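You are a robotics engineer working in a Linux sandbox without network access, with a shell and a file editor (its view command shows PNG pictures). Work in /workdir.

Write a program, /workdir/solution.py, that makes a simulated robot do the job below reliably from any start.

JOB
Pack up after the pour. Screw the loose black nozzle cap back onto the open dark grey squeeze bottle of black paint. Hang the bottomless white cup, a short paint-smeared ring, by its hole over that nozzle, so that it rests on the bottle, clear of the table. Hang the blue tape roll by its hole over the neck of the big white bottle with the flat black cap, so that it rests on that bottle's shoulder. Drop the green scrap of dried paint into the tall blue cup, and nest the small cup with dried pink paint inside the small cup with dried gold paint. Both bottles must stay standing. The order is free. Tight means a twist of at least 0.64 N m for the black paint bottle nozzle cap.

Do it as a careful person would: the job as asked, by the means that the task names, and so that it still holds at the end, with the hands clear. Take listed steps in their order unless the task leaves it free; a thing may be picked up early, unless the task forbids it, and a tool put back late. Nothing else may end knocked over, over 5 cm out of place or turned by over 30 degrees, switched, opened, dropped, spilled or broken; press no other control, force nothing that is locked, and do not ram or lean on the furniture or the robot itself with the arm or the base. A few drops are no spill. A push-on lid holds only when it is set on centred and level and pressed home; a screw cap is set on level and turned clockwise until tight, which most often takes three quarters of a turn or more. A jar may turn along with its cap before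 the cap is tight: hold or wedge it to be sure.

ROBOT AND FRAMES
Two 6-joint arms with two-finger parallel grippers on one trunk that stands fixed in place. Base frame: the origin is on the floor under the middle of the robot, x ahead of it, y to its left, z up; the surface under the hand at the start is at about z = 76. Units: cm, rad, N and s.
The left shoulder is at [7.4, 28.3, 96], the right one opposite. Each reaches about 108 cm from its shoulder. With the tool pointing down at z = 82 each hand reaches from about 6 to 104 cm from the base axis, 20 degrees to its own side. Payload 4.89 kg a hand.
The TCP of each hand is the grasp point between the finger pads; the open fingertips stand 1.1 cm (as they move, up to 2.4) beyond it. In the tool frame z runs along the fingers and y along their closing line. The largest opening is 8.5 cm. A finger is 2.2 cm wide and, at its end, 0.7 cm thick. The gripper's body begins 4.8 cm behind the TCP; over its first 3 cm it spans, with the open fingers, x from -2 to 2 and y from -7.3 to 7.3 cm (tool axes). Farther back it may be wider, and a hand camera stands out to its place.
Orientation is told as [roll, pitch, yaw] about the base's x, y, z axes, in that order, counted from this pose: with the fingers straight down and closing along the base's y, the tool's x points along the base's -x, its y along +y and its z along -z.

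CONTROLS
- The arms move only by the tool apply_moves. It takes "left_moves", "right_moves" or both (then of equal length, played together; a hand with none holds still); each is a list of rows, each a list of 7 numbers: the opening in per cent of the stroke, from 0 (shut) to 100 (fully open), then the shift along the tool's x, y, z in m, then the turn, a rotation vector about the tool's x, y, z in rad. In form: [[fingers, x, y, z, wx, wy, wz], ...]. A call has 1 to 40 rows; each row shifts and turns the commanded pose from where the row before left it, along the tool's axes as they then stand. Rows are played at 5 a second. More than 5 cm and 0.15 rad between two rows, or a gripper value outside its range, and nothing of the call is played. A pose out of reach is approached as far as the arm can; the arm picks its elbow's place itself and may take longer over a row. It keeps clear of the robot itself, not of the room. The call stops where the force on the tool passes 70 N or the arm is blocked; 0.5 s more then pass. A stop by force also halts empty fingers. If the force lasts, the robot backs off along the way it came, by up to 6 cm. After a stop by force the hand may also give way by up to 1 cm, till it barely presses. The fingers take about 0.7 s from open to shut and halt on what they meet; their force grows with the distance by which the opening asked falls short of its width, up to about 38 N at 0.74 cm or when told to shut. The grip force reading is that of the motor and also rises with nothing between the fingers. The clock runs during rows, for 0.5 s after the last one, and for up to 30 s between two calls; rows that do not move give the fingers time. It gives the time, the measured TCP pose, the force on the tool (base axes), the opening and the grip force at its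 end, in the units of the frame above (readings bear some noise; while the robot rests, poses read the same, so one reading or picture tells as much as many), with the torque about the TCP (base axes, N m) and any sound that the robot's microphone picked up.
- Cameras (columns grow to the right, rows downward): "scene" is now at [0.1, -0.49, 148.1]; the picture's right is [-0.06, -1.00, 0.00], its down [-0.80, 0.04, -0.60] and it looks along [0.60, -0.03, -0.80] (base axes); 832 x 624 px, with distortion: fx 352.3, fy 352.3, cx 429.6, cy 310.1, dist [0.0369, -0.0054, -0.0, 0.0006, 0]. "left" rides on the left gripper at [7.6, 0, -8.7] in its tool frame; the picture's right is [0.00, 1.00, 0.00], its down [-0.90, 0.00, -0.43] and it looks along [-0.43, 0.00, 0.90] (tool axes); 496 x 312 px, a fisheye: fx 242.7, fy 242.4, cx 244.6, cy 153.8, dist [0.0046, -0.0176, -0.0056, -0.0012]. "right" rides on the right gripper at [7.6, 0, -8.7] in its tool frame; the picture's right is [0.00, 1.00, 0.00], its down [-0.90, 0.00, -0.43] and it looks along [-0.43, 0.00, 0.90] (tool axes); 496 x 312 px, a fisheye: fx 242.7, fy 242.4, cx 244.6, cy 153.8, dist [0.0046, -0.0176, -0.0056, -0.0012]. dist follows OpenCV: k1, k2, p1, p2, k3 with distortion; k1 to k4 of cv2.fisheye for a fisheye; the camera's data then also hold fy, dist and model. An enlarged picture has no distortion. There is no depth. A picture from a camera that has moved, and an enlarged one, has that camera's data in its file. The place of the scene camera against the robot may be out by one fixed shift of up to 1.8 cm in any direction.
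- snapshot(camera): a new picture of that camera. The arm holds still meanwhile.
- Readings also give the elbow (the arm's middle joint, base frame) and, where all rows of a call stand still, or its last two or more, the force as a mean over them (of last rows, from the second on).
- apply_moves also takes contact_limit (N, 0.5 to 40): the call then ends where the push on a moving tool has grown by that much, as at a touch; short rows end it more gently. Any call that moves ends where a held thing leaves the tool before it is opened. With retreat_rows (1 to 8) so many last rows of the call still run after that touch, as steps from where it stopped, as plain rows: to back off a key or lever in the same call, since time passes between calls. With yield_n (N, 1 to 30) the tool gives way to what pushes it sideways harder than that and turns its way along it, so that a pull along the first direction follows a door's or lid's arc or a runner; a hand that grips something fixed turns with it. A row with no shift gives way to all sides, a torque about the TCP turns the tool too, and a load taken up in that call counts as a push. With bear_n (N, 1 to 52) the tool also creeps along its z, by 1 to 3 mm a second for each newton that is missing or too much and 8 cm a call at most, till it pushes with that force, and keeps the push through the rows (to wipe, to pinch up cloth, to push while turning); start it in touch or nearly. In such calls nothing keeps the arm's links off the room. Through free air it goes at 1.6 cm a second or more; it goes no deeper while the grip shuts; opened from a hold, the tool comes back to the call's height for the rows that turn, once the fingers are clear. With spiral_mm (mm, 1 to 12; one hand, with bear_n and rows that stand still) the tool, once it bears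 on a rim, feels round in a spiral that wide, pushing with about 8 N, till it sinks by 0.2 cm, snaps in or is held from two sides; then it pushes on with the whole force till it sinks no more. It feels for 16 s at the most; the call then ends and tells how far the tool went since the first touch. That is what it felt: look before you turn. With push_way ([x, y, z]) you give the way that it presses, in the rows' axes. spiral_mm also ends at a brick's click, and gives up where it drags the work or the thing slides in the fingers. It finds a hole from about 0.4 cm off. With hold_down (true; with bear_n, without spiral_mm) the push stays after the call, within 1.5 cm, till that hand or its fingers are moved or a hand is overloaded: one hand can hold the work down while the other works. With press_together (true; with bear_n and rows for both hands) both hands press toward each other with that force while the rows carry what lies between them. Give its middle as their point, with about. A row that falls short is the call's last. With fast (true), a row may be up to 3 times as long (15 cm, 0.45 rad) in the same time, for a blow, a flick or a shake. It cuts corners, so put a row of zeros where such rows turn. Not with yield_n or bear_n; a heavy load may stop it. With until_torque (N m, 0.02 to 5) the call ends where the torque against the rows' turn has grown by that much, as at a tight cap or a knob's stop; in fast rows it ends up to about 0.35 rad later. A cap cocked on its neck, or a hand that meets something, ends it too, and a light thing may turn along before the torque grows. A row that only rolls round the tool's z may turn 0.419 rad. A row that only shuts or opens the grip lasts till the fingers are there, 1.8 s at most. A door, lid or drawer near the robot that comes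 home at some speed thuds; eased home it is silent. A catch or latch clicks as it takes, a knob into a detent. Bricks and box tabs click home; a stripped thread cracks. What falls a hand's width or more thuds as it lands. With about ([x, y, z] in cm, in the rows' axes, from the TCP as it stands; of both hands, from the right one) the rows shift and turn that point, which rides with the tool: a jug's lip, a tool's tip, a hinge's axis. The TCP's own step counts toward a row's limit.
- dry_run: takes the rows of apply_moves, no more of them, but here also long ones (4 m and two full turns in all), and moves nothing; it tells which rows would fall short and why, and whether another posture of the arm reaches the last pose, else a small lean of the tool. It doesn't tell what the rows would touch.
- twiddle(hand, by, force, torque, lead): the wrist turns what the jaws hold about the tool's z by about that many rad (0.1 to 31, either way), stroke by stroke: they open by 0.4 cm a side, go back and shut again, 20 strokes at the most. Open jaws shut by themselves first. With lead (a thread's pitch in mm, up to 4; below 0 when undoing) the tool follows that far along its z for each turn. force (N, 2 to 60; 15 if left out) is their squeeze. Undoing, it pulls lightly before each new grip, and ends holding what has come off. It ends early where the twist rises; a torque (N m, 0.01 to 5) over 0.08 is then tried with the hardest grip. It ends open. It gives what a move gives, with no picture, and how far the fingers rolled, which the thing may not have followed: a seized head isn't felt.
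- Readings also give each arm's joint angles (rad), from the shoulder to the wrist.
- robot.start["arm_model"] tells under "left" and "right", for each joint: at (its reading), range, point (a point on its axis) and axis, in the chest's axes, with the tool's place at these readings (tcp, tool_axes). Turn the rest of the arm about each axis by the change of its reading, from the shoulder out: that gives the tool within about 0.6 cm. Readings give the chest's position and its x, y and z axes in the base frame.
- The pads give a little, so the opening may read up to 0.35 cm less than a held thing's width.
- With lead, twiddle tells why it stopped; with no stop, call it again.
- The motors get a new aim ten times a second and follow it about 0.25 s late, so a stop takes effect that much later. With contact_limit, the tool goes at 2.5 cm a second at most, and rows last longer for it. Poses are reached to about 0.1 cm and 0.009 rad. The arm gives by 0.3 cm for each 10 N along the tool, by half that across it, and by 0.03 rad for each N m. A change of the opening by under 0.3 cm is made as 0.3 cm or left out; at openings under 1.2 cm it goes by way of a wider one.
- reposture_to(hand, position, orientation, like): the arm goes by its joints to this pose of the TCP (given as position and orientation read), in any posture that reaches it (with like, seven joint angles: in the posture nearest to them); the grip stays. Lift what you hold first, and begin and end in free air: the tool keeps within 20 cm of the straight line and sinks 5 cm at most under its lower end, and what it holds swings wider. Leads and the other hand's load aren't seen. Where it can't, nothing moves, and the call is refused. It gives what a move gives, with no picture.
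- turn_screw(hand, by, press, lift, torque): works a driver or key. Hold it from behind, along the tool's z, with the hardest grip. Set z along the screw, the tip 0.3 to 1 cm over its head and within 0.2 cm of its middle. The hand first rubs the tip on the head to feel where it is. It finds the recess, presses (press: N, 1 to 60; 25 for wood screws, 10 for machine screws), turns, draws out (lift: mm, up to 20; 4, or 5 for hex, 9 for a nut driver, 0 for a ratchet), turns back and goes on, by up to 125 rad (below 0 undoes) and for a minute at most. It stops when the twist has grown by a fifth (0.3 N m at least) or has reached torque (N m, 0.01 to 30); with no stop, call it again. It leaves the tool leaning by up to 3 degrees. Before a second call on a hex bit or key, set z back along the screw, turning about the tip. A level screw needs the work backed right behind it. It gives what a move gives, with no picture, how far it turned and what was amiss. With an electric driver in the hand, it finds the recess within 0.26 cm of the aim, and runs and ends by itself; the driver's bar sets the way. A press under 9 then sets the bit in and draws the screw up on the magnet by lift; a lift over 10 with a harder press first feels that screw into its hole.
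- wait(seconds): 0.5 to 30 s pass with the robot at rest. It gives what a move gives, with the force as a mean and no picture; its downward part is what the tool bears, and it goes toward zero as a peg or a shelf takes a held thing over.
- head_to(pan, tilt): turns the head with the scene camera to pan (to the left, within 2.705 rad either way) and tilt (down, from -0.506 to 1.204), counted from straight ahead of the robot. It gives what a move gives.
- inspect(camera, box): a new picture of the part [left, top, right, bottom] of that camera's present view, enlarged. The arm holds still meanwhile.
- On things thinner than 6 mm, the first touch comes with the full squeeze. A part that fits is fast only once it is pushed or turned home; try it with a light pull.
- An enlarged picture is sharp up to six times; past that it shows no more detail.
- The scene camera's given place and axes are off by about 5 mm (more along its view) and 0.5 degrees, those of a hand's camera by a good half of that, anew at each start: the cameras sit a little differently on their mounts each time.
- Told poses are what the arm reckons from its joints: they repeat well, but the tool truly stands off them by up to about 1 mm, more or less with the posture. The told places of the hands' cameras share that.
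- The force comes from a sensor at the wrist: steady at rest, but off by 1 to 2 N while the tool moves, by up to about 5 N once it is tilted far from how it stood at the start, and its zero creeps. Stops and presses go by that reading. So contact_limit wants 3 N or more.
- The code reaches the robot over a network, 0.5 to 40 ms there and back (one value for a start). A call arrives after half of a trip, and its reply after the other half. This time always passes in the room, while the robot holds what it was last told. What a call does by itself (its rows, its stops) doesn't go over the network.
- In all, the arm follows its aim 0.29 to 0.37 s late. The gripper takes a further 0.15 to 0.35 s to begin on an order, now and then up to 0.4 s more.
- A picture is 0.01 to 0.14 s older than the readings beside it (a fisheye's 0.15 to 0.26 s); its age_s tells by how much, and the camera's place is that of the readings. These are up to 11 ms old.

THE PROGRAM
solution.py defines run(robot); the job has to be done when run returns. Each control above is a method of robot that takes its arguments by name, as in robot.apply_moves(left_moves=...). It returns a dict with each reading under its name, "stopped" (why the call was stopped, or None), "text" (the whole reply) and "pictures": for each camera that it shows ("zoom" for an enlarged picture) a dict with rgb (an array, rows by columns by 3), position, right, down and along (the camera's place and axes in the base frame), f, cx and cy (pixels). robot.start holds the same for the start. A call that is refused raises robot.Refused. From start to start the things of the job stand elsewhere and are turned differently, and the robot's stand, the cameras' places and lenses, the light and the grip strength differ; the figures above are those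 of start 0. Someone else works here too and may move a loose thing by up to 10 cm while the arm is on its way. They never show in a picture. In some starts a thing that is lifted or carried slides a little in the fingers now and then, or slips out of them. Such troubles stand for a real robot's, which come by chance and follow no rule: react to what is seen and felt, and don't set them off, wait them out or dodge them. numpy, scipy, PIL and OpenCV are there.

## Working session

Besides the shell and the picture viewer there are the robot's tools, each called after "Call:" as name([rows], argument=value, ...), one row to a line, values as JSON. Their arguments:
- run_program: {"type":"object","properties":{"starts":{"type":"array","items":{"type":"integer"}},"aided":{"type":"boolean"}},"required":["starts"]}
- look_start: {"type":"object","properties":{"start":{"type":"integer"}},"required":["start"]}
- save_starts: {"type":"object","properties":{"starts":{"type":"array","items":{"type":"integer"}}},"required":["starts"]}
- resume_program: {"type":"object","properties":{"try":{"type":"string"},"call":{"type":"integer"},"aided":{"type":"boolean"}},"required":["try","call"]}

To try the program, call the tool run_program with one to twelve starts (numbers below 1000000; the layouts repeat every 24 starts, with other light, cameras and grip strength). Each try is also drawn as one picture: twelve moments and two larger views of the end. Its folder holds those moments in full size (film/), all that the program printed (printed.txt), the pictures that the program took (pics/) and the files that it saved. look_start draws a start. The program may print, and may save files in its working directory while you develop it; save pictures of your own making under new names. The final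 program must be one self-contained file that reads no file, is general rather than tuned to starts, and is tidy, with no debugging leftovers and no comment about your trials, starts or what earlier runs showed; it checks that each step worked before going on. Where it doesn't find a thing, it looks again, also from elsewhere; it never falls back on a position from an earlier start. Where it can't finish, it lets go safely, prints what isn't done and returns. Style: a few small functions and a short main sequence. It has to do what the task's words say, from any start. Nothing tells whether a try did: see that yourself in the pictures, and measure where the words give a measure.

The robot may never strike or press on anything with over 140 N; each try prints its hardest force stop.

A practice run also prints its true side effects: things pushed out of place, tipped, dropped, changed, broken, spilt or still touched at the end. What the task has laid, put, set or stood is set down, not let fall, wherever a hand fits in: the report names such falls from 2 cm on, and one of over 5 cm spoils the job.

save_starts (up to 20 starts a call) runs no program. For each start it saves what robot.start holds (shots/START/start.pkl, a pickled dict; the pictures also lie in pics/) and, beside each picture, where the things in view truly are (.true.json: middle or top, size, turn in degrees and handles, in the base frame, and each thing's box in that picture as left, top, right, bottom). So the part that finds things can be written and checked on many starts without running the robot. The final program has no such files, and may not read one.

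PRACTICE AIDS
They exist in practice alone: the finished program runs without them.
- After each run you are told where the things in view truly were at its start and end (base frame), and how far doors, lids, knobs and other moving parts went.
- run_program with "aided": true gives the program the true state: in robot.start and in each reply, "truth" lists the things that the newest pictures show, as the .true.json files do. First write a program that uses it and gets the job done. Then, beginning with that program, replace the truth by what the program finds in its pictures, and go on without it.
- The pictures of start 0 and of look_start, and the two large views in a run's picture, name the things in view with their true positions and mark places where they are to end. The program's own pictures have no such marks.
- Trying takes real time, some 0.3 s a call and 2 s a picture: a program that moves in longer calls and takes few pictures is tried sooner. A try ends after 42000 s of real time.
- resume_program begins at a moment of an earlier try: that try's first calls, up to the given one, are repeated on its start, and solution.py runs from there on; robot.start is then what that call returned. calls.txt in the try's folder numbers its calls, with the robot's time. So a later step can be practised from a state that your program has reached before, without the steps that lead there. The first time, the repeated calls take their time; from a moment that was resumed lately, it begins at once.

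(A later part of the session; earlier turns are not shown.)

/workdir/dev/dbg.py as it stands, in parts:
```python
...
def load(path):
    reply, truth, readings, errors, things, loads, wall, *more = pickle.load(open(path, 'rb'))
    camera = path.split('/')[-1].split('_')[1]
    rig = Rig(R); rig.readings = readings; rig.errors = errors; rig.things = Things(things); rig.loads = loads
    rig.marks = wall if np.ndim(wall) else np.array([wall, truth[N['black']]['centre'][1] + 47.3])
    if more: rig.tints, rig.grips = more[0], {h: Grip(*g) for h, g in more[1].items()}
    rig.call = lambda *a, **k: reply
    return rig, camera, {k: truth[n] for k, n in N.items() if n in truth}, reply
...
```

```bash
cd /workdir && sed -n 790,1114p dev/sol.py
```

```text
    """The first of the grips for which there is room, with its hand and that hand's pose."""
    pose = rig.things[kind]
    for grip in grips:
        with suppress(Cramped):
            return grip, *rig.choose(hands, *grasps(kind, pose, grip), grip.wide, pose, bounds(kind, pose)[0])
    raise Cramped(f'no hand gets at the {kind}')


def approach(rig, kind, hands, grips):
    """Bring an open hand round a thing, looking again on the way in; tells which hand."""
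    for _ in range(5):
        pose = rig.things[kind]
        grip, hand, grasp = plan_grasp(rig, kind, hands, grips)
        rig.park(*set(hands) - {hand})
        rig.grips[hand], rig.opening[hand] = grip, grip.wide
        rig.travel(hand, backed(grasp, 10))
        for back, least in ((4, SEEN), (0, 0.8 * SEEN), (0, 0.6 * SEEN)):
            view = rig.look(hand)
            score, seen = loosen(view, kind, relocate(rig, view, kind))
            if score < least:
                break
            shift, turned = seen[:3] - rig.things[kind][:3], abs(seen[3:] @ pose[3:]) < 0.97
            rig.things[kind], grasp = seen, grasp + np.r_[shift, 0, 0, 0]
            if turned or np.linalg.norm(shift) > (1.2 if back else 0.7):
                break
            if not rig.move(hand, [backed(grasp, back)], 4, 0.5):
                break
        else:
            return hand
        short = (grasp - rig.pose(hand))[:3] @ axes_of(grasp)[:, 2]
        rig.move(hand, [backed(rig.pose(hand), max(10 - short, 0))])
        if score < least:
            rig.blanks.append(pose[:3])
            raise Trouble(f'lost sight of the {kind}')
    raise Trouble(f'could not get round the {kind}')


def squeeze(rig, hand):
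    """Shut the fingers as far as the grip asks, or step by step till they hold."""
    if rig.grips[hand].tight is not None:
        return rig.fingers(hand, rig.grips[hand].tight)
    for opening in np.arange(7, 0.9, -0.35):
        rig.fingers(hand, opening)
        if rig.force(hand) > 5 and rig.width(hand) > opening + 0.1:
            break


def holds(rig, hand):
    return hand in rig.loads and rig.width(hand) > rig.grips[hand].width / 4 and rig.force(hand) > 0.9


def pick(rig, kind):
    """Take a thing and lift it, the capped bottle by its cap; tells in which hand."""
    if kind == 'black' and rig.tight:
        hand = approach(rig, 'cap', SIDE, [SCREW_GRIP])
        rig.things[kind][:2] = rig.things.pop('cap')[:2]
    else:
        hand = approach(rig, kind, SIDE, [GRIPS[kind]] + [PINCH] * (kind not in TALL))
    squeeze(rig, hand)
    rig.loads[hand] = kind, to_hand(rig.pose(hand), rig.things.pop(kind))
    if not holds(rig, hand):
        raise Trouble(f'the fingers missed the {kind}')
    rig.move(hand, [rig.pose(hand) + (2 if kind in TALL else 6) * LIFT], step=2)
    return hand


def see_load(rig, hand):
    """Measure how the load sits in the fingers; returns the view with the load left out."""
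    view, (kind, held), axes = rig.look(hand), rig.loads[hand], axes_of(rig.pose(hand)).T
    pose = to_world(rig.pose(hand), held)
    if kind == 'scrap':
        score, pose = track(view, kind, pose, 1)
    else:
        spread = np.block([[axes * [[0.5], [0.1], [0.5]], 0 * axes], [0 * axes, axes * [[0.03], [0.15], [0.03]]]])
        fits = [view.refine(kind, pose, size * spread) for size in (0.2, 0.5, 1, 1, 1.5, 2)]
        score, pose = max(fits, key=lambda fit: fit[0] - 0.04 * np.linalg.norm(fit[1][:3] - pose[:3]))
    if score < SEEN:
        raise Trouble(f'the {kind} is not seen in the fingers')
    rig.loads[hand] = kind, to_hand(rig.pose(hand), pose)
    view.hide_thing(kind, pose)
    return view


def load_pitch(rig, hand):
    """The pitch at which the hand holds its load upright."""
    kind, held = rig.loads[hand]
    return 0 if kind == 'scrap' else pitch_to_right(held[3:])


def placings(rig, hand, middle, yaws, steepest=0.8):
    """Poses of the hand that bring its load's middle there, as upright as the steepest pitch allows."""
    pitch = np.clip(load_pitch(rig, hand), -steepest, steepest)
    poses = np.array([(0, 0, 0, rig.grips[hand].roll, pitch, yaw) for yaw in yaws])
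    poses[:, :3] = middle - axes_of(poses) @ rig.loads[hand][1][:3]
    return poses


def unload(rig, hand):
    """Note the load as being where the hand has it now; a tall one as standing there."""
    kind, held = rig.loads.pop(hand)
    rig.things[kind] = to_world(rig.pose(hand), held)
    if kind in TALL:
        rig.things[kind][2:] = rests(kind, TABLE)[0, 2:]
    if kind == 'black' and rig.tight:
        rig.things['cap'] = seat(rig, 'cap')


def let_go(rig, hand):
    unload(rig, hand)
    rig.fingers(hand, min(rig.grips[hand].release, rig.width(hand) + 2))
    rig.move(hand, [rig.pose(hand) + 8 * LIFT], step=2)


def lower(rig, hand, pose, play):
    """Go down to the pose by touch; where a rim is in the way, try again a little to each side."""
    rig.move(hand, [pose + 7 * LIFT], step=2)
    if rig.move(hand, [pose + 1.6 * LIFT], 3, 0.5):
        for i in range(10):
            aim = pose + 0.07 * np.sqrt(i) * heading(2.4 * i)
            rig.move(hand, [aim + 1.6 * LIFT, aim], 3, 0.3)
            if rig.pose(hand)[2] < pose[2] + play:
                break


def deliver(rig, hand):
    """Set the load on or into the thing where it belongs."""
    kind = rig.loads[hand][0]
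    goal = GOALS[kind]
    for _ in range(5):
        base = rig.things[goal.base]
        poses = placings(rig, hand, seat(rig, kind)[:3], np.radians(range(0, 360, 15)))
        pose = rig.choose([hand], poses, 0 * poses[:, 0], rig.grips[hand].release, base, TABLE)[1]
        rig.travel(hand, pose + 8 * LIFT + goal.ahead * heading(pose[5]))
        score, seen = relocate(rig, see_load(rig, hand), goal.base)
        if score < SEEN:
            raise Trouble(f'lost sight of the {goal.base}')
        rig.things[goal.base] = seen
        if np.linalg.norm(seen[:2] - base[:2]) > 1.5:
            continue
        pose = placings(rig, hand, seat(rig, kind)[:3], [pose[5]])[0]
        lower(rig, hand, pose, goal.play)
        if rig.pose(hand)[2] < pose[2] + goal.play:
            return let_go(rig, hand)
        rig.move(hand, [pose + 8 * LIFT], step=2)
    raise Trouble(f'the {kind} would not go down')


def free_spots(rig, hand):
    """The best spots of the table for the load, with their costs: near, uncrowded, and left by nothing."""
    spots = np.array([(*rig.marks - (back, aside), 0) for back in (23, 18, 13) for aside in range(9, 112, 4)])
    costs = 0.04 * np.linalg.norm((spots - rig.pose(hand)[:3])[:, :2], axis=1)
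    costs -= np.minimum(rig.gaps(spots), np.minimum(spots[:, 0] - rig.marks[0] + APRON + 1, 10))
    for home in rig.homes.values():
        costs -= 0.5 * np.minimum(np.linalg.norm((spots - home[:3])[:, :2], axis=1), 22)
    return [(spots[i], costs[i]) for i in np.argsort(costs)[:20]]


def put_down(rig, hand, spots=None):
    """Set the load on the table: a tall one unturned, another as upright as can be, else with its top toward the robot."""
    kind, held = rig.loads[hand]
    yaws, poses, costs = [rig.pose(hand)[5]] if kind in TALL else np.radians(range(0, 360, 30)), [], []
    for steepest in {min(abs(load_pitch(rig, hand)), limit) for limit in (0.8, 1.05, 1.3)}:
        turns = placings(rig, hand, 0, yaws, steepest)
        turns[:, 2] += TABLE - bounds(kind, to_world(turns[0], held))[0]
        axes = axes_of(turns) @ held[3:] * (kind != 'scrap')
        for spot, cost in spots or free_spots(rig, hand):
            poses.append(turns + np.r_[spot[:2], 0, 0, 0, 0])
            costs.append(cost + 2 * axes[:, 0] + 8 * np.arccos(axes[:, 2].clip(-1, 1)))
    pose = rig.choose([hand], np.vstack(poses), np.concatenate(costs), rig.grips[hand].release, None, TABLE)[1]
    rig.travel(hand, pose + (2 if kind in TALL else 4) * LIFT)
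    rig.move(hand, [pose - 0.2 * LIFT], 3, 0.3)
    let_go(rig, hand)


def set_aside(rig, kind):
    """Move the tall neighbour that hems a thing in most, and note where it belongs."""
    place = rig.things[kind]
    movable = [other for other in TALL if other not in rig.homes and not (other == 'black' and 'ring' in rig.done)]
    distances = [np.linalg.norm((rig.things[other] - place)[:2] * [0.5, 1]) for other in movable]
    if min(distances, default=np.inf) > 18 or place[0] > rig.marks[0] or place[2] > CANVAS:
        raise Trouble(f'no room can be made round the {kind}')
    other = movable[np.argmin(distances)]
    rig.homes[other] = rig.things[other].copy()
    put_down(rig, pick(rig, other))


def put_back(rig):
    """Return what has been set aside."""
    for kind, home in reversed(list(rig.homes.items())):
        if np.linalg.norm(rig.things[kind] - home) > 2:
            put_down(rig, pick(rig, kind), [(home, 0)])
        del rig.homes[kind]


def free_hands(rig):
    """After trouble: set down what is still held, open the hands and draw them back."""
    rig.call('wait', seconds=1)
    for hand in sorted(SIDE, key=lambda hand: -rig.pose(hand)[2]):
        with noting('putting the load on free table'):
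            if holds(rig, hand):
                rig.move(hand, [rig.pose(hand) + 3 * LIFT], step=2)
                put_down(rig, hand)
        with noting('lowering the load'):
            if holds(rig, hand):
                rig.move(hand, [rig.pose(hand) + (TABLE + 2 - rig.pose(hand)[2]) * LIFT], 3, 0.5)
        if hand in rig.loads:
            unload(rig, hand)
        with noting(f'drawing the {hand} hand back'):
            if rig.pose(hand)[2] < TABLE + 33:
                rig.fingers(hand, rig.width(hand) + 2)
                rig.move(hand, [backed(rig.pose(hand), 8)], 5, 0.5)
        with noting(f'parking the {hand} hand'):
            rig.park(hand)


def twist(rig):
    """Hold the bottle with the right hand and turn the cap tight with the left; undo one that has jammed askew."""
    approach(rig, 'black', ['right'], [BOTTLE_GRIP])
    squeeze(rig, 'right')
    rig.things['cap'] = seat(rig, 'cap')
    approach(rig, 'cap', ['left'], [SCREW_GRIP])
    if rig.tight:
        rig.call('twiddle', hand='left', by=-8, force=20, torque=2, lead=-3)
        rig.tight = False
    else:
        reply = rig.call('twiddle', hand='left', by=12, force=20, torque=0.85, lead=3)
        rig.tight = 'torque asked for' in reply['text']
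    for hand in SIDE:
        rig.fingers(hand, 8.5)
        rig.move(hand, [backed(rig.pose(hand), 10)], step=2)
        rig.park(hand)


# ---------------------------------------------------------------- the job

def in_place(rig, kind):
    pose, play = rig.things[kind], GOALS[kind].play
    return np.linalg.norm((pose - seat(rig, kind))[:3]) < play + 0.3 and abs(pose[5]) > np.cos(play / 3.5)


def seat_views(rig, kind):
    """Views of the place where a thing belongs: from the head, unless it is in a cup, and from above."""
    view, goal = overview(rig), GOALS[kind]
    if goal.base not in CUPS:
        yield rig.zoom(view, seat(rig, kind)[:3])
    yield look_down(rig, seat(rig, kind)[:3] + [goal.ahead + 2, 0, 14])


def arrived(rig, kind):
    """Look whether a thing is where it belongs; if it sits askew there, note how."""
    rig.things.pop(kind, None)
    best = SEEN, None
    for view in seat_views(rig, kind):
        pose = seat(rig, kind)
        if kind == 'scrap':
            return search_scrap(view, pose[:2], pose[:2], TABLE + 1.2)[0] > SEEN / 2
        match = track(view, kind, pose, GOALS[kind].play)
        if match[0] < LIKELY:
            askew = [(0, 0, pose[2] + rise, *axis) for rise in (0.7, 2, 3.3) for axis in leaning((20, 40, 60))]
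            askew = loosen(view, kind, track(view, kind, pose, 2, askew))
            match = askew if askew[0] > max(match[0] + 0.1, LIKELY) else match
        if match[0] > best[0]:
            best, rig.things[kind] = match, match[1]
            if in_place(rig, kind):
                return True
        if match[0] < 0.85 * SEEN:
            break
    return False


def take(rig, kind):
    """Pick a thing up, making room round it where needed; tells in which hand."""
    while True:
        with suppress(Cramped):
            return pick(rig, kind)
        set_aside(rig, kind)


def advance(rig, kind, lost):
    """Take the next step with a thing: to where it belongs, or first to where it stands upright and free."""
    if kind == 'cap' and (rig.tight or kind in rig.things and in_place(rig, kind)):
        return twist(rig)
    if not lost or kind not in rig.things:
        survey(rig, [kind], lost)
    hand = take(rig, kind)
    if rig.homes or rig.grips[hand] is PINCH or abs(load_pitch(rig, hand)) > min(0.7 * GOALS[kind].play, 0.82):
        put_down(rig, hand)
        return put_back(rig)
    return deliver(rig, hand)


def bring(rig, kind):
    """Do one part of the job, over again after trouble; tells whether it is done."""
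    rig.blanks = []
    for attempt in range(10):
        try:
            advance(rig, kind, attempt > 0)
        except Missing:
            if attempt and not rig.blanks:
                raise
            rig.blanks = []
            free_hands(rig)
        except Trouble as trouble:
            print(f'Trouble with the {kind}: {trouble}.')
            free_hands(rig)
        if arrived(rig, kind) and (rig.tight or kind != 'cap'):
            return True
    return False


def run(robot):
    rig = Rig(robot)
    with noting('the job'):
        face_table(rig)
        survey(rig, [kind for kind in SHAPES if kind not in ('ring', 'scrap')])
        calibrate(rig)
        for kind, goal in GOALS.items():
            with noting(f'the {kind}'):
                if (goal.base in rig.done or goal.base not in GOALS) and bring(rig, kind):
                    rig.done.append(kind)
            with noting('putting things back'):
                put_back(rig)
            free_hands(rig)
    undone = [kind for kind in GOALS if kind not in rig.done] + [f'putting the {kind} back' for kind in rig.homes]
    print('Not done: ' + ', '.join(undone) if undone else 'All done.')
```

```bash
cd /workdir && cat dev/harness.py dev/drops.py dev/build.sh dev/dbg.py dev/ed.py; ls runs | tail -8; ls dev
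```

```text
# ======== practice harness (not part of the final program) ========
import sys, time, pickle, functools, traceback
_LOG = open('log.txt', 'w', buffering=1); _DEPTH = [0]; _T = {}; _CALLS = [0]; _RIG = []
_N = {'black':'black paint bottle','ring':'bottomless plastic cup','tape':'masking tape','white':'bottle of titanium white acrylic','scrap':'dried paint skin','blue':'blue rinsing cup','pink':'used cup with dried pink paint','gold':'used cup with dried gold paint','cap':'black paint bottle nozzle cap'}
def _f(x):
    if isinstance(x, Grip): return 'PINCH' if x is PINCH else f'g{x.wide}'
    if isinstance(x, (Rig, View)): return ''
    if isinstance(x, np.ndarray): return '[' + ' '.join(f'{a:.2f}' for a in x.ravel()) + ']' if x.size <= 8 else f'<{x.shape}>'
    if isinstance(x, (tuple, list)): return '(' + ','.join(_f(a) for a in x[:8]) + ')'
    if isinstance(x, (float, np.floating)): return f'{x:.2f}'
    return str(x)
def _say(*a): print('  ' * _DEPTH[0] + ' '.join(str(b) for b in a), file=_LOG)
def _err(kind, pose):
    t = _T.get(_N.get(kind))
    if t is None or pose is None: return ''
    d = pose[:3] - t['centre']; return f"ERR {_f(d)} tilt {np.degrees(np.arccos(np.clip(pose[5],-1,1))):.0f}/{t['tilt']}"
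def _trace(name, quiet=False):
    fn = globals()[name]
    @functools.wraps(fn)
    def g(*a, **k):
        if not quiet: _say(f'{name}', _f([b for b in a if not isinstance(b, (Rig, View))]), f"#{_CALLS[0]} t={_RIG[0].readings['time']:.0f}" if _RIG else '')
        _DEPTH[0] += not quiet
        try: r = fn(*a, **k)
        except Exception as e: _say('!!', name, repr(e)); raise
        finally: _DEPTH[0] -= not quiet
        if quiet: _say(name, a[1] if name == 'loosen' else a[2], _f(r), _err(a[1] if name == 'loosen' else a[2], r[1]))
        elif name == 'see_load': k_, h_ = a[0].loads[a[1]]; _say('  held', _f(h_), _err(k_, to_world(a[0].pose(a[1]), h_)))
        elif name == 'survey' and len(a[1]) == 1:
            t = _T.get(_N[a[1][0]]); b = _T[_N['black']]['centre']
            if t: _say('  TRUE', a[1][0], f"rel {t['centre'][0] - b[0]:.1f} {t['centre'][1] - b[1]:.1f} z {t['centre'][2]} tilt {t['tilt']}", 'found', _err(a[1][0], a[0].things.get(a[1][0])))
        elif name == 'calibrate':
            for c, e in a[0].errors.items(): _say('  cam', c, _f(e[:3]), _f(np.degrees(e[3:])))
            for k_, p in a[0].things.items(): _say('  ', k_, _f(p[:3]), _err(k_, p))
        elif r is not None: _say('  ->', _f(r))
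        return r
    globals()[name] = g
for _n in 'survey lower calibrate set_aside put_back approach pick see_load deliver put_down free_hands arrived bring twist let_go'.split(): _trace(_n)
for _n in 'hunt loosen confirm'.split(): _trace(_n, True)
_track0 = track
def track(view, kind, pose, radius, others=()):
    r = _track0(view, kind, pose, radius, others)
    if sys._getframe(1).f_code.co_name not in ('calibrate', 'overview'): _say('track', kind, radius, _f(r), _err(kind, r[1]))
    return r
_call0 = Rig.call
def _call(self, name, **a):
    if not _RIG: _RIG.append(self)
    r = _call0(self, name, **a); _CALLS[0] += 1
    for t in r.get('truth', []) or []: _T[t['name']] = t
    hand = a.get('hand') or ('left' if 'left_moves' in a else 'right')
    if name in ('snapshot', 'inspect'):
        pickle.dump((r, dict(_T), {k: v for k, v in self.readings.items() if k not in ('pictures', 'truth')}, self.errors, dict(self.things), self.loads, self.marks, self.tints, {h: tuple(g) for h, g in self.grips.items()}), open(f'c{_CALLS[0]:03d}_{a["camera"]}_{sys._getframe(2).f_code.co_name}.pkl', 'wb'))
    elif name == 'dry_run':
        if 'every row' not in r['text']: _say('dry', r['text'][:110].replace('\n', ' '))
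    elif name in ('apply_moves', 'twiddle'):
        _say(f'#{_CALLS[0]}', sys._getframe(1).f_code.co_name, hand, _f(self.pose(hand)), 'w', self.width(hand), r[hand + '_gripper_force'], 'F', r[hand + '_wrist_force'], (r['stopped'] or '')[:60],
             *[l[:90] for l in r['text'].split('\n') if not l.startswith(('left', 'right', 'chest', 'head', 'time', 'stopped: the force on the tool ch'))])
    return r
Rig.call = _call
_choose0 = Rig.choose
def _choose(self, *a):
    r = _choose0(self, *a); _say('choose', _f(r), 'room', _f(self.room(r[0], r[1][None], a[3], a[4])), 'marks', _f(self.marks)); return r
Rig.choose = _choose
_run0 = run
def run(robot):
    t0, c0 = time.time(), time.process_time()
    try: _run0(robot)
    except Exception: traceback.print_exc(file=_LOG); raise
    finally: _say('real', round(time.time() - t0), 'cpu', round(time.process_time() - c0), 'robot', _RIG[0].readings['time'])

# ---- forced drops (practice only)
_DROP = set(DROPKINDS); _DR = []
_travel0 = Rig.travel
def _travel(self, hand, goal):
    kind = self.loads[hand][0] if hand in self.loads else None
    if kind in _DROP and sys._getframe(1).f_code.co_name == 'deliver':
        if not _DR: _DR.append(np.random.default_rng(int(self.robot.start['pictures']['scene']['rgb'].astype(int).sum()) + DROPSEED))
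        _DROP.discard(kind)
        way = between([self.pose(hand), *self.routes(hand, goal)[0]], 2)
        n = int(_DR[0].integers(1, len(way)))
        self.move(hand, list(way[1:n + 1]))
        was = self.opening[hand]
        self.fingers(hand, self.width(hand) + 1.5); self.call('wait', seconds=0.6); self.fingers(hand, was)
        _say('FORCED DROP', kind, n, len(way), _f(self.pose(hand)))
        raise Trouble('forced drop')
    return _travel0(self, hand, goal)
Rig.travel = _travel
#!/bin/sh
# build.sh [kinds to drop, comma separated] [seed]
cd /workdir
cat dev/sol.py dev/harness.py > solution.py
if [ -n "$1" ]; then echo "DROPKINDS = '$1'.split(','); DROPSEED = ${2:-0}" >> solution.py; cat dev/drops.py >> solution.py; fi
python3 -m py_compile solution.py
import sys, pickle, numpy as np, cv2, glob
sys.path.insert(0, '/workdir/dev')
import sol
from sol import *
N = {'black':'black paint bottle','ring':'bottomless plastic cup','tape':'masking tape','white':'bottle of titanium white acrylic','scrap':'dried paint skin','blue':'blue rinsing cup','pink':'used cup with dried pink paint','gold':'used cup with dried gold paint','cap':'black paint bottle nozzle cap'}
class R:
    start = {}
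def load(path):
    reply, truth, readings, errors, things, loads, wall, *more = pickle.load(open(path, 'rb'))
    camera = path.split('/')[-1].split('_')[1]
    rig = Rig(R); rig.readings = readings; rig.errors = errors; rig.things = Things(things); rig.loads = loads
    rig.marks = wall if np.ndim(wall) else np.array([wall, truth[N['black']]['centre'][1] + 47.3])
    if more: rig.tints, rig.grips = more[0], {h: Grip(*g) for h, g in more[1].items()}
    rig.call = lambda *a, **k: reply
    return rig, camera, {k: truth[n] for k, n in N.items() if n in truth}, reply
def draw(view, items, scale=2):
    im = cv2.resize(view.picture['rgb'], None, fx=scale, fy=scale, interpolation=cv2.INTER_CUBIC)
    for kind, pose, col in items:
        way = unit(view.place - pose[:3]); axis = pose[3:]; d = np.linalg.norm(view.place - pose[:3])
        side = unit(np.cross(axis, way + 1e-6)); fr = np.stack([np.cross(side, axis), side, axis])
        pts, n, _ = template(kind, float(np.arcsin(np.clip(way @ axis, -1, 1))), float(d))
        u, v = view.project(pose[:3] + pts[:n] @ fr)
        for a, b in zip(u, v): cv2.circle(im, (int((a + .5) * scale), int((b + .5) * scale)), 1, col, -1)
    return im
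def save(path, ims, cols=2):
    h = max(i.shape[0] for i in ims); w = max(i.shape[1] for i in ims)
    out = np.zeros((h * ((len(ims) + cols - 1) // cols), w * cols, 3), np.uint8)
    for i, im in enumerate(ims): out[i // cols * h:i // cols * h + im.shape[0], i % cols * w:i % cols * w + im.shape[1]] = im
    cv2.imwrite(path, out[..., ::-1])
P='/workdir/dev/sol.py'
class E:
    def __init__(e,p=P): e.p=p; e.s=open(p).read()
    def rep(e,a,b):
        assert e.s.count(a)==1,(e.s.count(a),a); e.s=e.s.replace(a,b)
    def block(e,start,end,new):
        i=e.s.index(start); j=e.s.index(end,i+1) if end else len(e.s); e.s=e.s[:i]+new+e.s[j:]
    def func(e,name,new):
        import re
        m=re.search(r'^( *)def '+name+r'\(',e.s,re.M); ind=m.group(1)
        n=re.compile(r'\n+(?='+(ind+r'(def |@)|' if ind else '')+r'[^ \n])').search(e.s,m.end())
        e.s=e.s[:m.start()]+new.strip('\n')+(e.s[n.start():] if n else '\n')
    def save(e): open(e.p,'w').write(e.s)
031_start56
031_start57
031_start58
031_start59
032_start50
032_start57
033_start50
033_start57
aided1.py
build.sh
cal0.pkl
cal1.pkl
calib.py
data.py
dbg.py
drops.py
e1.py
ed.py
harness.py
kin.py
lib0.py
mont.py
o.png
odd.py
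set.pkl
shape.py
show.sh
sol.py
sol_v0.py
sol_v1.py
sol_v2.py
sol_v3.py
story.py
t_col.py
t_false.py
t_fk.py
t_hunt.py
t_load.py
t_nudge.py
t_p.py
t_path.py
t_q.py
t_set.py
t_track.py
t_v.py
t_v2.py
v1.py
vis.py
x_cap.py
x_crack.py
x_scrap.py
```

```bash
cd /workdir && cat dev/t_set.py dev/t_hunt.py dev/story.py dev/t_q.py; du -sh runs; df -h /workdir | tail -1; ls runs | sed 's/_start.*//' | uniq -c | tr '\n' ' '
```

```text
"""Builds a set of (picture, kind, true pose) for fallen or displaced things."""
import sys,pickle,os; sys.path.insert(0,'/workdir/dev')
from dbg import *
def view_of(f):
    rig,cam,T,r=load(f)
    return rig,rig.view(cam,list(r['pictures'].values())[0]),T,r
if __name__=='__main__':
  out=pickle.load(open('dev/set.pkl','rb')) if os.path.exists('dev/set.pkl') else {}
  for d in sorted(sum([glob.glob(a) for a in sys.argv[1:]],[])):
    files=sorted(glob.glob(d+'/c*.pkl'),key=lambda f:int(f.split('/c')[-1].split('_')[0])); known={}; seen={}
    for f in files:
        raw=pickle.load(open(f,'rb')); now={t['name'] for t in raw[0].get('truth',[])}
        T={k:raw[1][n] for k,n in N.items() if n in now}
        for k,t in T.items():
            if k not in FALLEN or t['tilt']<20 or any(k==l[0] for l in raw[5].values()) or t['centre'][2]<76: continue
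            key=(k,*np.round(t['centre'],0),round(t['tilt']/10)); known.setdefault(key,[])
            tag=(key,f.split('/c')[-1][4:]); seen[tag]=seen.get(tag,0)+1
            if seen[tag]<=3: known[key].append((f,t))
    for key,items in known.items():
        k=key[0]; t=items[0][1]; axes=leaning([t['tilt']]); 
        a=np.linspace(0,2*np.pi,72,endpoint=False); tl=np.radians(t['tilt']); axes=np.c_[np.sin(tl)*np.cos(a),np.sin(tl)*np.sin(a),np.cos(tl)+0*a]
        tot=0
        for f,t in items:
            rig,v,T,r=view_of(f); tot=tot+v.score(k,np.c_[np.tile(t['centre'],(72,1)),axes],0.6)
        ax=axes[np.argmax(tot)]
        print(d,key[0],t['centre'],t['tilt'],t['yaw'],'az',round(np.degrees(np.arctan2(ax[1],ax[0]))),len(items),flush=True)
        for f,t in items: out[f,k]=np.r_[t['centre'],ax]
  pickle.dump(out,open('dev/set.pkl','wb')); print(len(out))
import sys,pickle; sys.path.insert(0,'/workdir/dev')
from t_set import *
import time
SET=pickle.load(open('dev/set.pkl','rb'))
if len(sys.argv)>1: exec(sys.argv[1])
last=None; t0=time.time()
for (f,k),p in SET.items():
    if '/018' in f or '/020' in f or k=='tape' or p[2]>90 or p[2]<77: continue
    if not ('overview' in f or 'close_views' in f): continue
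    key=(f.split('/')[1],k,f.split('/c')[-1].split('_',1)[1],*p[:2].round())
    if key==last and 'overview' in f: continue
    last=key
    rig,v,T,r=view_of(f); v.hide_things({a:b for a,b in rig.things.items() if a!=k})
    for a,t in T.items():
        if a!=k and a not in rig.things and t['tilt']<5: v.hide_thing(a,np.r_[t['centre'],UP])
    tr=v.refine(k,p,np.diag([.3,.3,0,0,0,.08]))[0]
    ok=lambda q: (q[:,1]<rig.things['black'][1]+40)
    s,q=hunt(rig,v,k,ok)
    v.hide_thing(k,p); s2,q2=hunt(rig,v,k,ok)
    print(f[5:-4],k,f'true {tr:.2f} found {s:.2f} err {np.linalg.norm(q[:3]-p[:3]):.1f} ang {np.degrees(np.arccos(np.clip(q[3:]@p[3:],-1,1))):.0f} false {s2:.2f}',q2[:2].round() if q2 is not None else '',flush=True)
print(time.time()-t0)
"""One line per job part: the steps taken."""
import sys,re,glob
for d in sorted(sum([glob.glob(a) for a in sys.argv[1:]],[]),key=lambda d:int(d.split('start')[-1])):
    lines=[]
    for l in open(d+'/log.txt'):
        s=l.strip(); ind=(len(l)-len(l.lstrip()))//2
        if s.startswith('bring'): lines.append([s.split()[1].strip('()')+s.split()[2]]); n=0; last=None
        elif s.startswith('real'): tail=s
        elif not lines: continue
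        elif s.startswith('TRUE'):
            n+=1
            m=re.match(r'TRUE \w+ rel (\S+) (\S+) z (\S+) tilt (\S+) found ?(.*)',s); e=re.search(r'\[(.*)\] tilt (\d+)',m[5])
            err='NOTFOUND' if not e else ('' if max(abs(float(x)) for x in e[1].split())<1.2 and (abs(int(e[2])-float(m[4]))<20 or 'scrap' in s) else f'WRONG[{e[1]}]t{e[2]}')
            if n>1 or err: lines[-1].append(f'@({m[1]},{m[2]},{m[3]},t{m[4]}){err}')
        elif s.startswith('FORCED'): lines[-1].append('DROP')
        elif s.startswith('!!'):
            t=re.search(r"\((.*)\)",s)[1].strip('\'"')
            if t!=last and 'forced' not in t: lines[-1].append('!'+t.replace('the ','')[:34]+('' if len(t)<38 else '~'+t[-22:]))
            last=t; continue
        elif re.match(r'(nudge|put_down|deliver|screw_on|twist|set_aside) ',s): lines[-1].append(s.split()[0]+s.split()[-2])
        elif s.startswith('->') and ind==1: lines[-1].append('OK' if 'True' in s else 'FAIL')
        last=None
    print('==',d,tail)
    for l in lines:
        if any(x[0] in '!@DF' for x in l[1:]): print('  ',' '.join(l))
from dbg import *
ims=[]
def show(pat,poses):
    f=glob.glob(pat)[0]; rig,cam,T,rep=load(f)
    v=rig.view(cam,list(rep['pictures'].values())[0]); v.hide_things({k:p for k,p in rig.things.items() if k!='ring'})
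    im=draw(v,[('ring',np.array(p,float),c) for p,c in poses],1.25 if v.free.shape[1]<600 else 0.75)
    im[cv2.resize(v.free,im.shape[1::-1])<.5]//=2
    ims.append(im); print(f,[v.score('ring',np.array([p],float),0.1) for p,c in poses])
d='runs/031_start54/'
t=[58.8,-4.9,78.6,0,0,-1]; f=[24.33,-9.08,78.96,0.99,0,-0.14]
for c in ('c223*','c230*'): show(d+c,[(t,(0,255,0))])
L=sorted(glob.glob(d+'c2[2-5]*look_down.pkl')); print([l[-24:] for l in L])
show(L[-1],[(f,(255,0,0))]); show(d+'c%03d*'%(int(L[-1][-24:].split('_')[0][1:])+1),[(f,(255,0,0))])
save('dev/o.png',ims,2)
7.7G	runs
/dev/vda        252G  9.3G   72G  12% /
      4 018      12 020       2 022       8 023      12 024       2 025       2 026       2 027       2 028       2 029       4 030       6 031       2 032       2 033 
```

```bash
cd /workdir && python3 dev/story.py 'runs/031_*' | cut -c1-170 | head -120
```

```text
== runs/031_start54 real 1430 cpu 163 robot 1076.9
   scrap#62 deliver#74 @(19.6,45.2,77.0,t160)NOTFOUND !scrap is not in sight
   cap#114 deliver#126 DROP @(-6.7,22.5,78.3,t0) deliver#151 twist#164 OK
   ring#195 deliver#207 DROP @(18.6,-14.9,78.6,t180)WRONG[-34.47 -4.18 0.36]t98 !could not get round ring @(18.6,-14.9,78.6,t180)WRONG[-34.47 -58.26 0.41]t99 !lost sight 
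== runs/031_start55 real 1003 cpu 71 robot 736.3
   cap#94 deliver#106 DROP @(-9.1,16.9,77.6,t127) !could not get round cap @(-9.1,16.9,77.6,t127) !could not get round cap @(-9.1,16.9,77.6,t127) put_down#235 @(-0.7,29.8
   ring#306 deliver#318 DROP @(-6.1,-6.4,79.1,t98) put_down#346 @(-5.9,28.5,78.9,t98)WRONG[-9.21 -51.82 2.09]t98 !lost sight of ring @(-5.9,28.5,78.9,t98) put_down#445 @(
== runs/031_start56 real 856 cpu 55 robot 624.3
   cap#94 deliver#106 DROP @(-6.9,7.0,78.3,t0) deliver#131 twist#153 OK
   ring#184 deliver#203 DROP @(35.2,-4.1,88.0,t98) !stopped in row 4 (left hand): held~s now the measured one @(34.5,-1.6,86.8,t180) put_down#271 @(-1.0,30.0,78.9,t98) !s
== runs/031_start57 real 1040 cpu 48 robot 782.0
   scrap#62 !stopped in row 4 (left hand): held~s now the measured one @(-10.5,11.9,76.6,t0) !stopped in row 4 (left hand): held~s now the measured one @(-10.0,15.9,76.6,
   cap#186 deliver#198 DROP @(-12.8,13.6,77.6,t127) put_down#223 @(-5.0,-55.4,78.3,t0) deliver#247 twist#262 OK
   ring#293 deliver#312 DROP @(4.0,-30.6,79.1,t98) !stopped in row 4 (right hand): hel~s now the measured one @(3.1,-29.5,77.9,t180) !stopped in row 4 (right hand): hel~s
== runs/031_start58 real 1011 cpu 118 robot 737.0
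   cap#94 deliver#106 DROP @(7.9,-0.3,77.6,t127) !no hand gets at cap set_aside#125 put_down#136 put_down#161 put_down#178 !stopped in row 6 (left hand): held~s now the m
== runs/031_start59 real 1457 cpu 167 robot 1101.4
   cap#107 deliver#119 DROP @(-0.9,28.5,78.3,t0) deliver#144 twist#157 OK
   ring#188 deliver#200 DROP @(17.8,-9.4,79.8,t98)WRONG[-33.41 -7.76 -0.79]t99 !could not get round ring @(17.8,-9.4,79.8,t98)WRONG[-33.38 -7.12 -0.79]t99 !could not get 
```

```bash
cd /workdir && cp dev/sol.py dev/sol_v4.py && time python3 dev/t_set.py 'runs/030_*' 'runs/031_*' | cut -c1-110 | tail -45; python3 - <<'E'
import pickle,collections
S=pickle.load(open('/workdir/dev/set.pkl','rb'))
import os
print(collections.Counter((f.split('/')[1][:3],k,os.path.exists('/workdir/'+f)) for f,k in S))
E
```

```text
runs/030_start50 cap [32.8, 37.1, 77.6] 127 -155.0 az 130 7
runs/030_start50 ring [63.2, 1.4, 78.6] 180 -159.0 az 0 2
runs/030_start51 cap [51.0, 26.8, 77.6] 127 -80.0 az 50 6
runs/030_start51 cap [28.3, 13.4, 77.6] 127 -17.0 az 80 4
runs/030_start51 ring [64.8, 6.8, 78.6] 180 -85.0 az 0 10
runs/030_start51 tape [42.0, -5.1, 98.1] 179 80.0 az -50 2
runs/030_start52 pink [54.5, -37.2, 78.6] 80 36.0 az -40 16
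runs/030_start52 ring [67.5, -28.6, 79.6] 98 162.0 az -40 10
runs/030_start52 tape [52.0, -20.0, 98.2] 179 105.0 az -85 2
runs/030_start53 pink [28.1, -3.0, 78.6] 80 -69.0 az -155 7
runs/030_start53 cap [31.4, -7.5, 77.6] 127 103.0 az -20 4
runs/030_start53 cap [32.0, 37.8, 77.6] 127 -105.0 az 155 7
runs/030_start53 cap [35.4, 36.9, 77.6] 127 40.0 az -125 9
runs/031_start54 ring [58.8, -4.9, 78.6] 180 36.0 az 0 17
runs/031_start55 cap [40.9, 21.9, 77.6] 127 101.0 az -115 9
runs/031_start55 ring [43.8, -1.1, 79.1] 98 139.0 az 25 7
runs/031_start55 ring [44.0, 33.8, 78.9] 98 35.0 az -85 24
runs/031_start56 ring [85.2, 1.0, 88.0] 98 47.0 az 100 13
runs/031_start56 ring [84.5, 3.5, 86.8] 180 90.0 az 0 7
runs/031_start56 ring [49.0, 35.1, 78.9] 98 -172.0 az -95 20
runs/031_start57 cap [37.2, 23.6, 77.6] 127 148.0 az -55 3
runs/031_start57 ring [54.0, -20.6, 79.1] 98 -178.0 az 75 7
runs/031_start57 ring [53.1, -19.8, 77.9] 180 -104.0 az 0 10
runs/031_start57 ring [53.9, -20.3, 77.9] 180 -99.0 az 0 7
runs/031_start57 ring [49.5, -42.9, 78.9] 98 148.0 az 80 7
runs/031_start58 cap [57.9, 4.7, 77.6] 127 -10.0 az 50 5
runs/031_start59 ring [67.9, -9.5, 79.8] 98 31.0 az 90 17
647
Counter({('023', 'pink', True): 139, ('031', 'ring', True): 136, ('018', 'pink', True): 61, ('023', 'ring', True): 56, ('023', 'cap', True): 52, ('030', 'cap', True): 37, ('018', 'tape', True): 36, ('030', 'pink', True): 23, ('030', 'ring', True): 22, ('031', 'cap', True): 17, ('020', 'cap', True): 14, ('024', 'ring', True): 14, ('023', 'tape', True): 13, ('018', 'cap', True): 12, ('018', 'ring', True): 11, ('030', 'tape', True): 4})
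real	0m15.599s
user	0m9.594s
sys	0m2.002s
```

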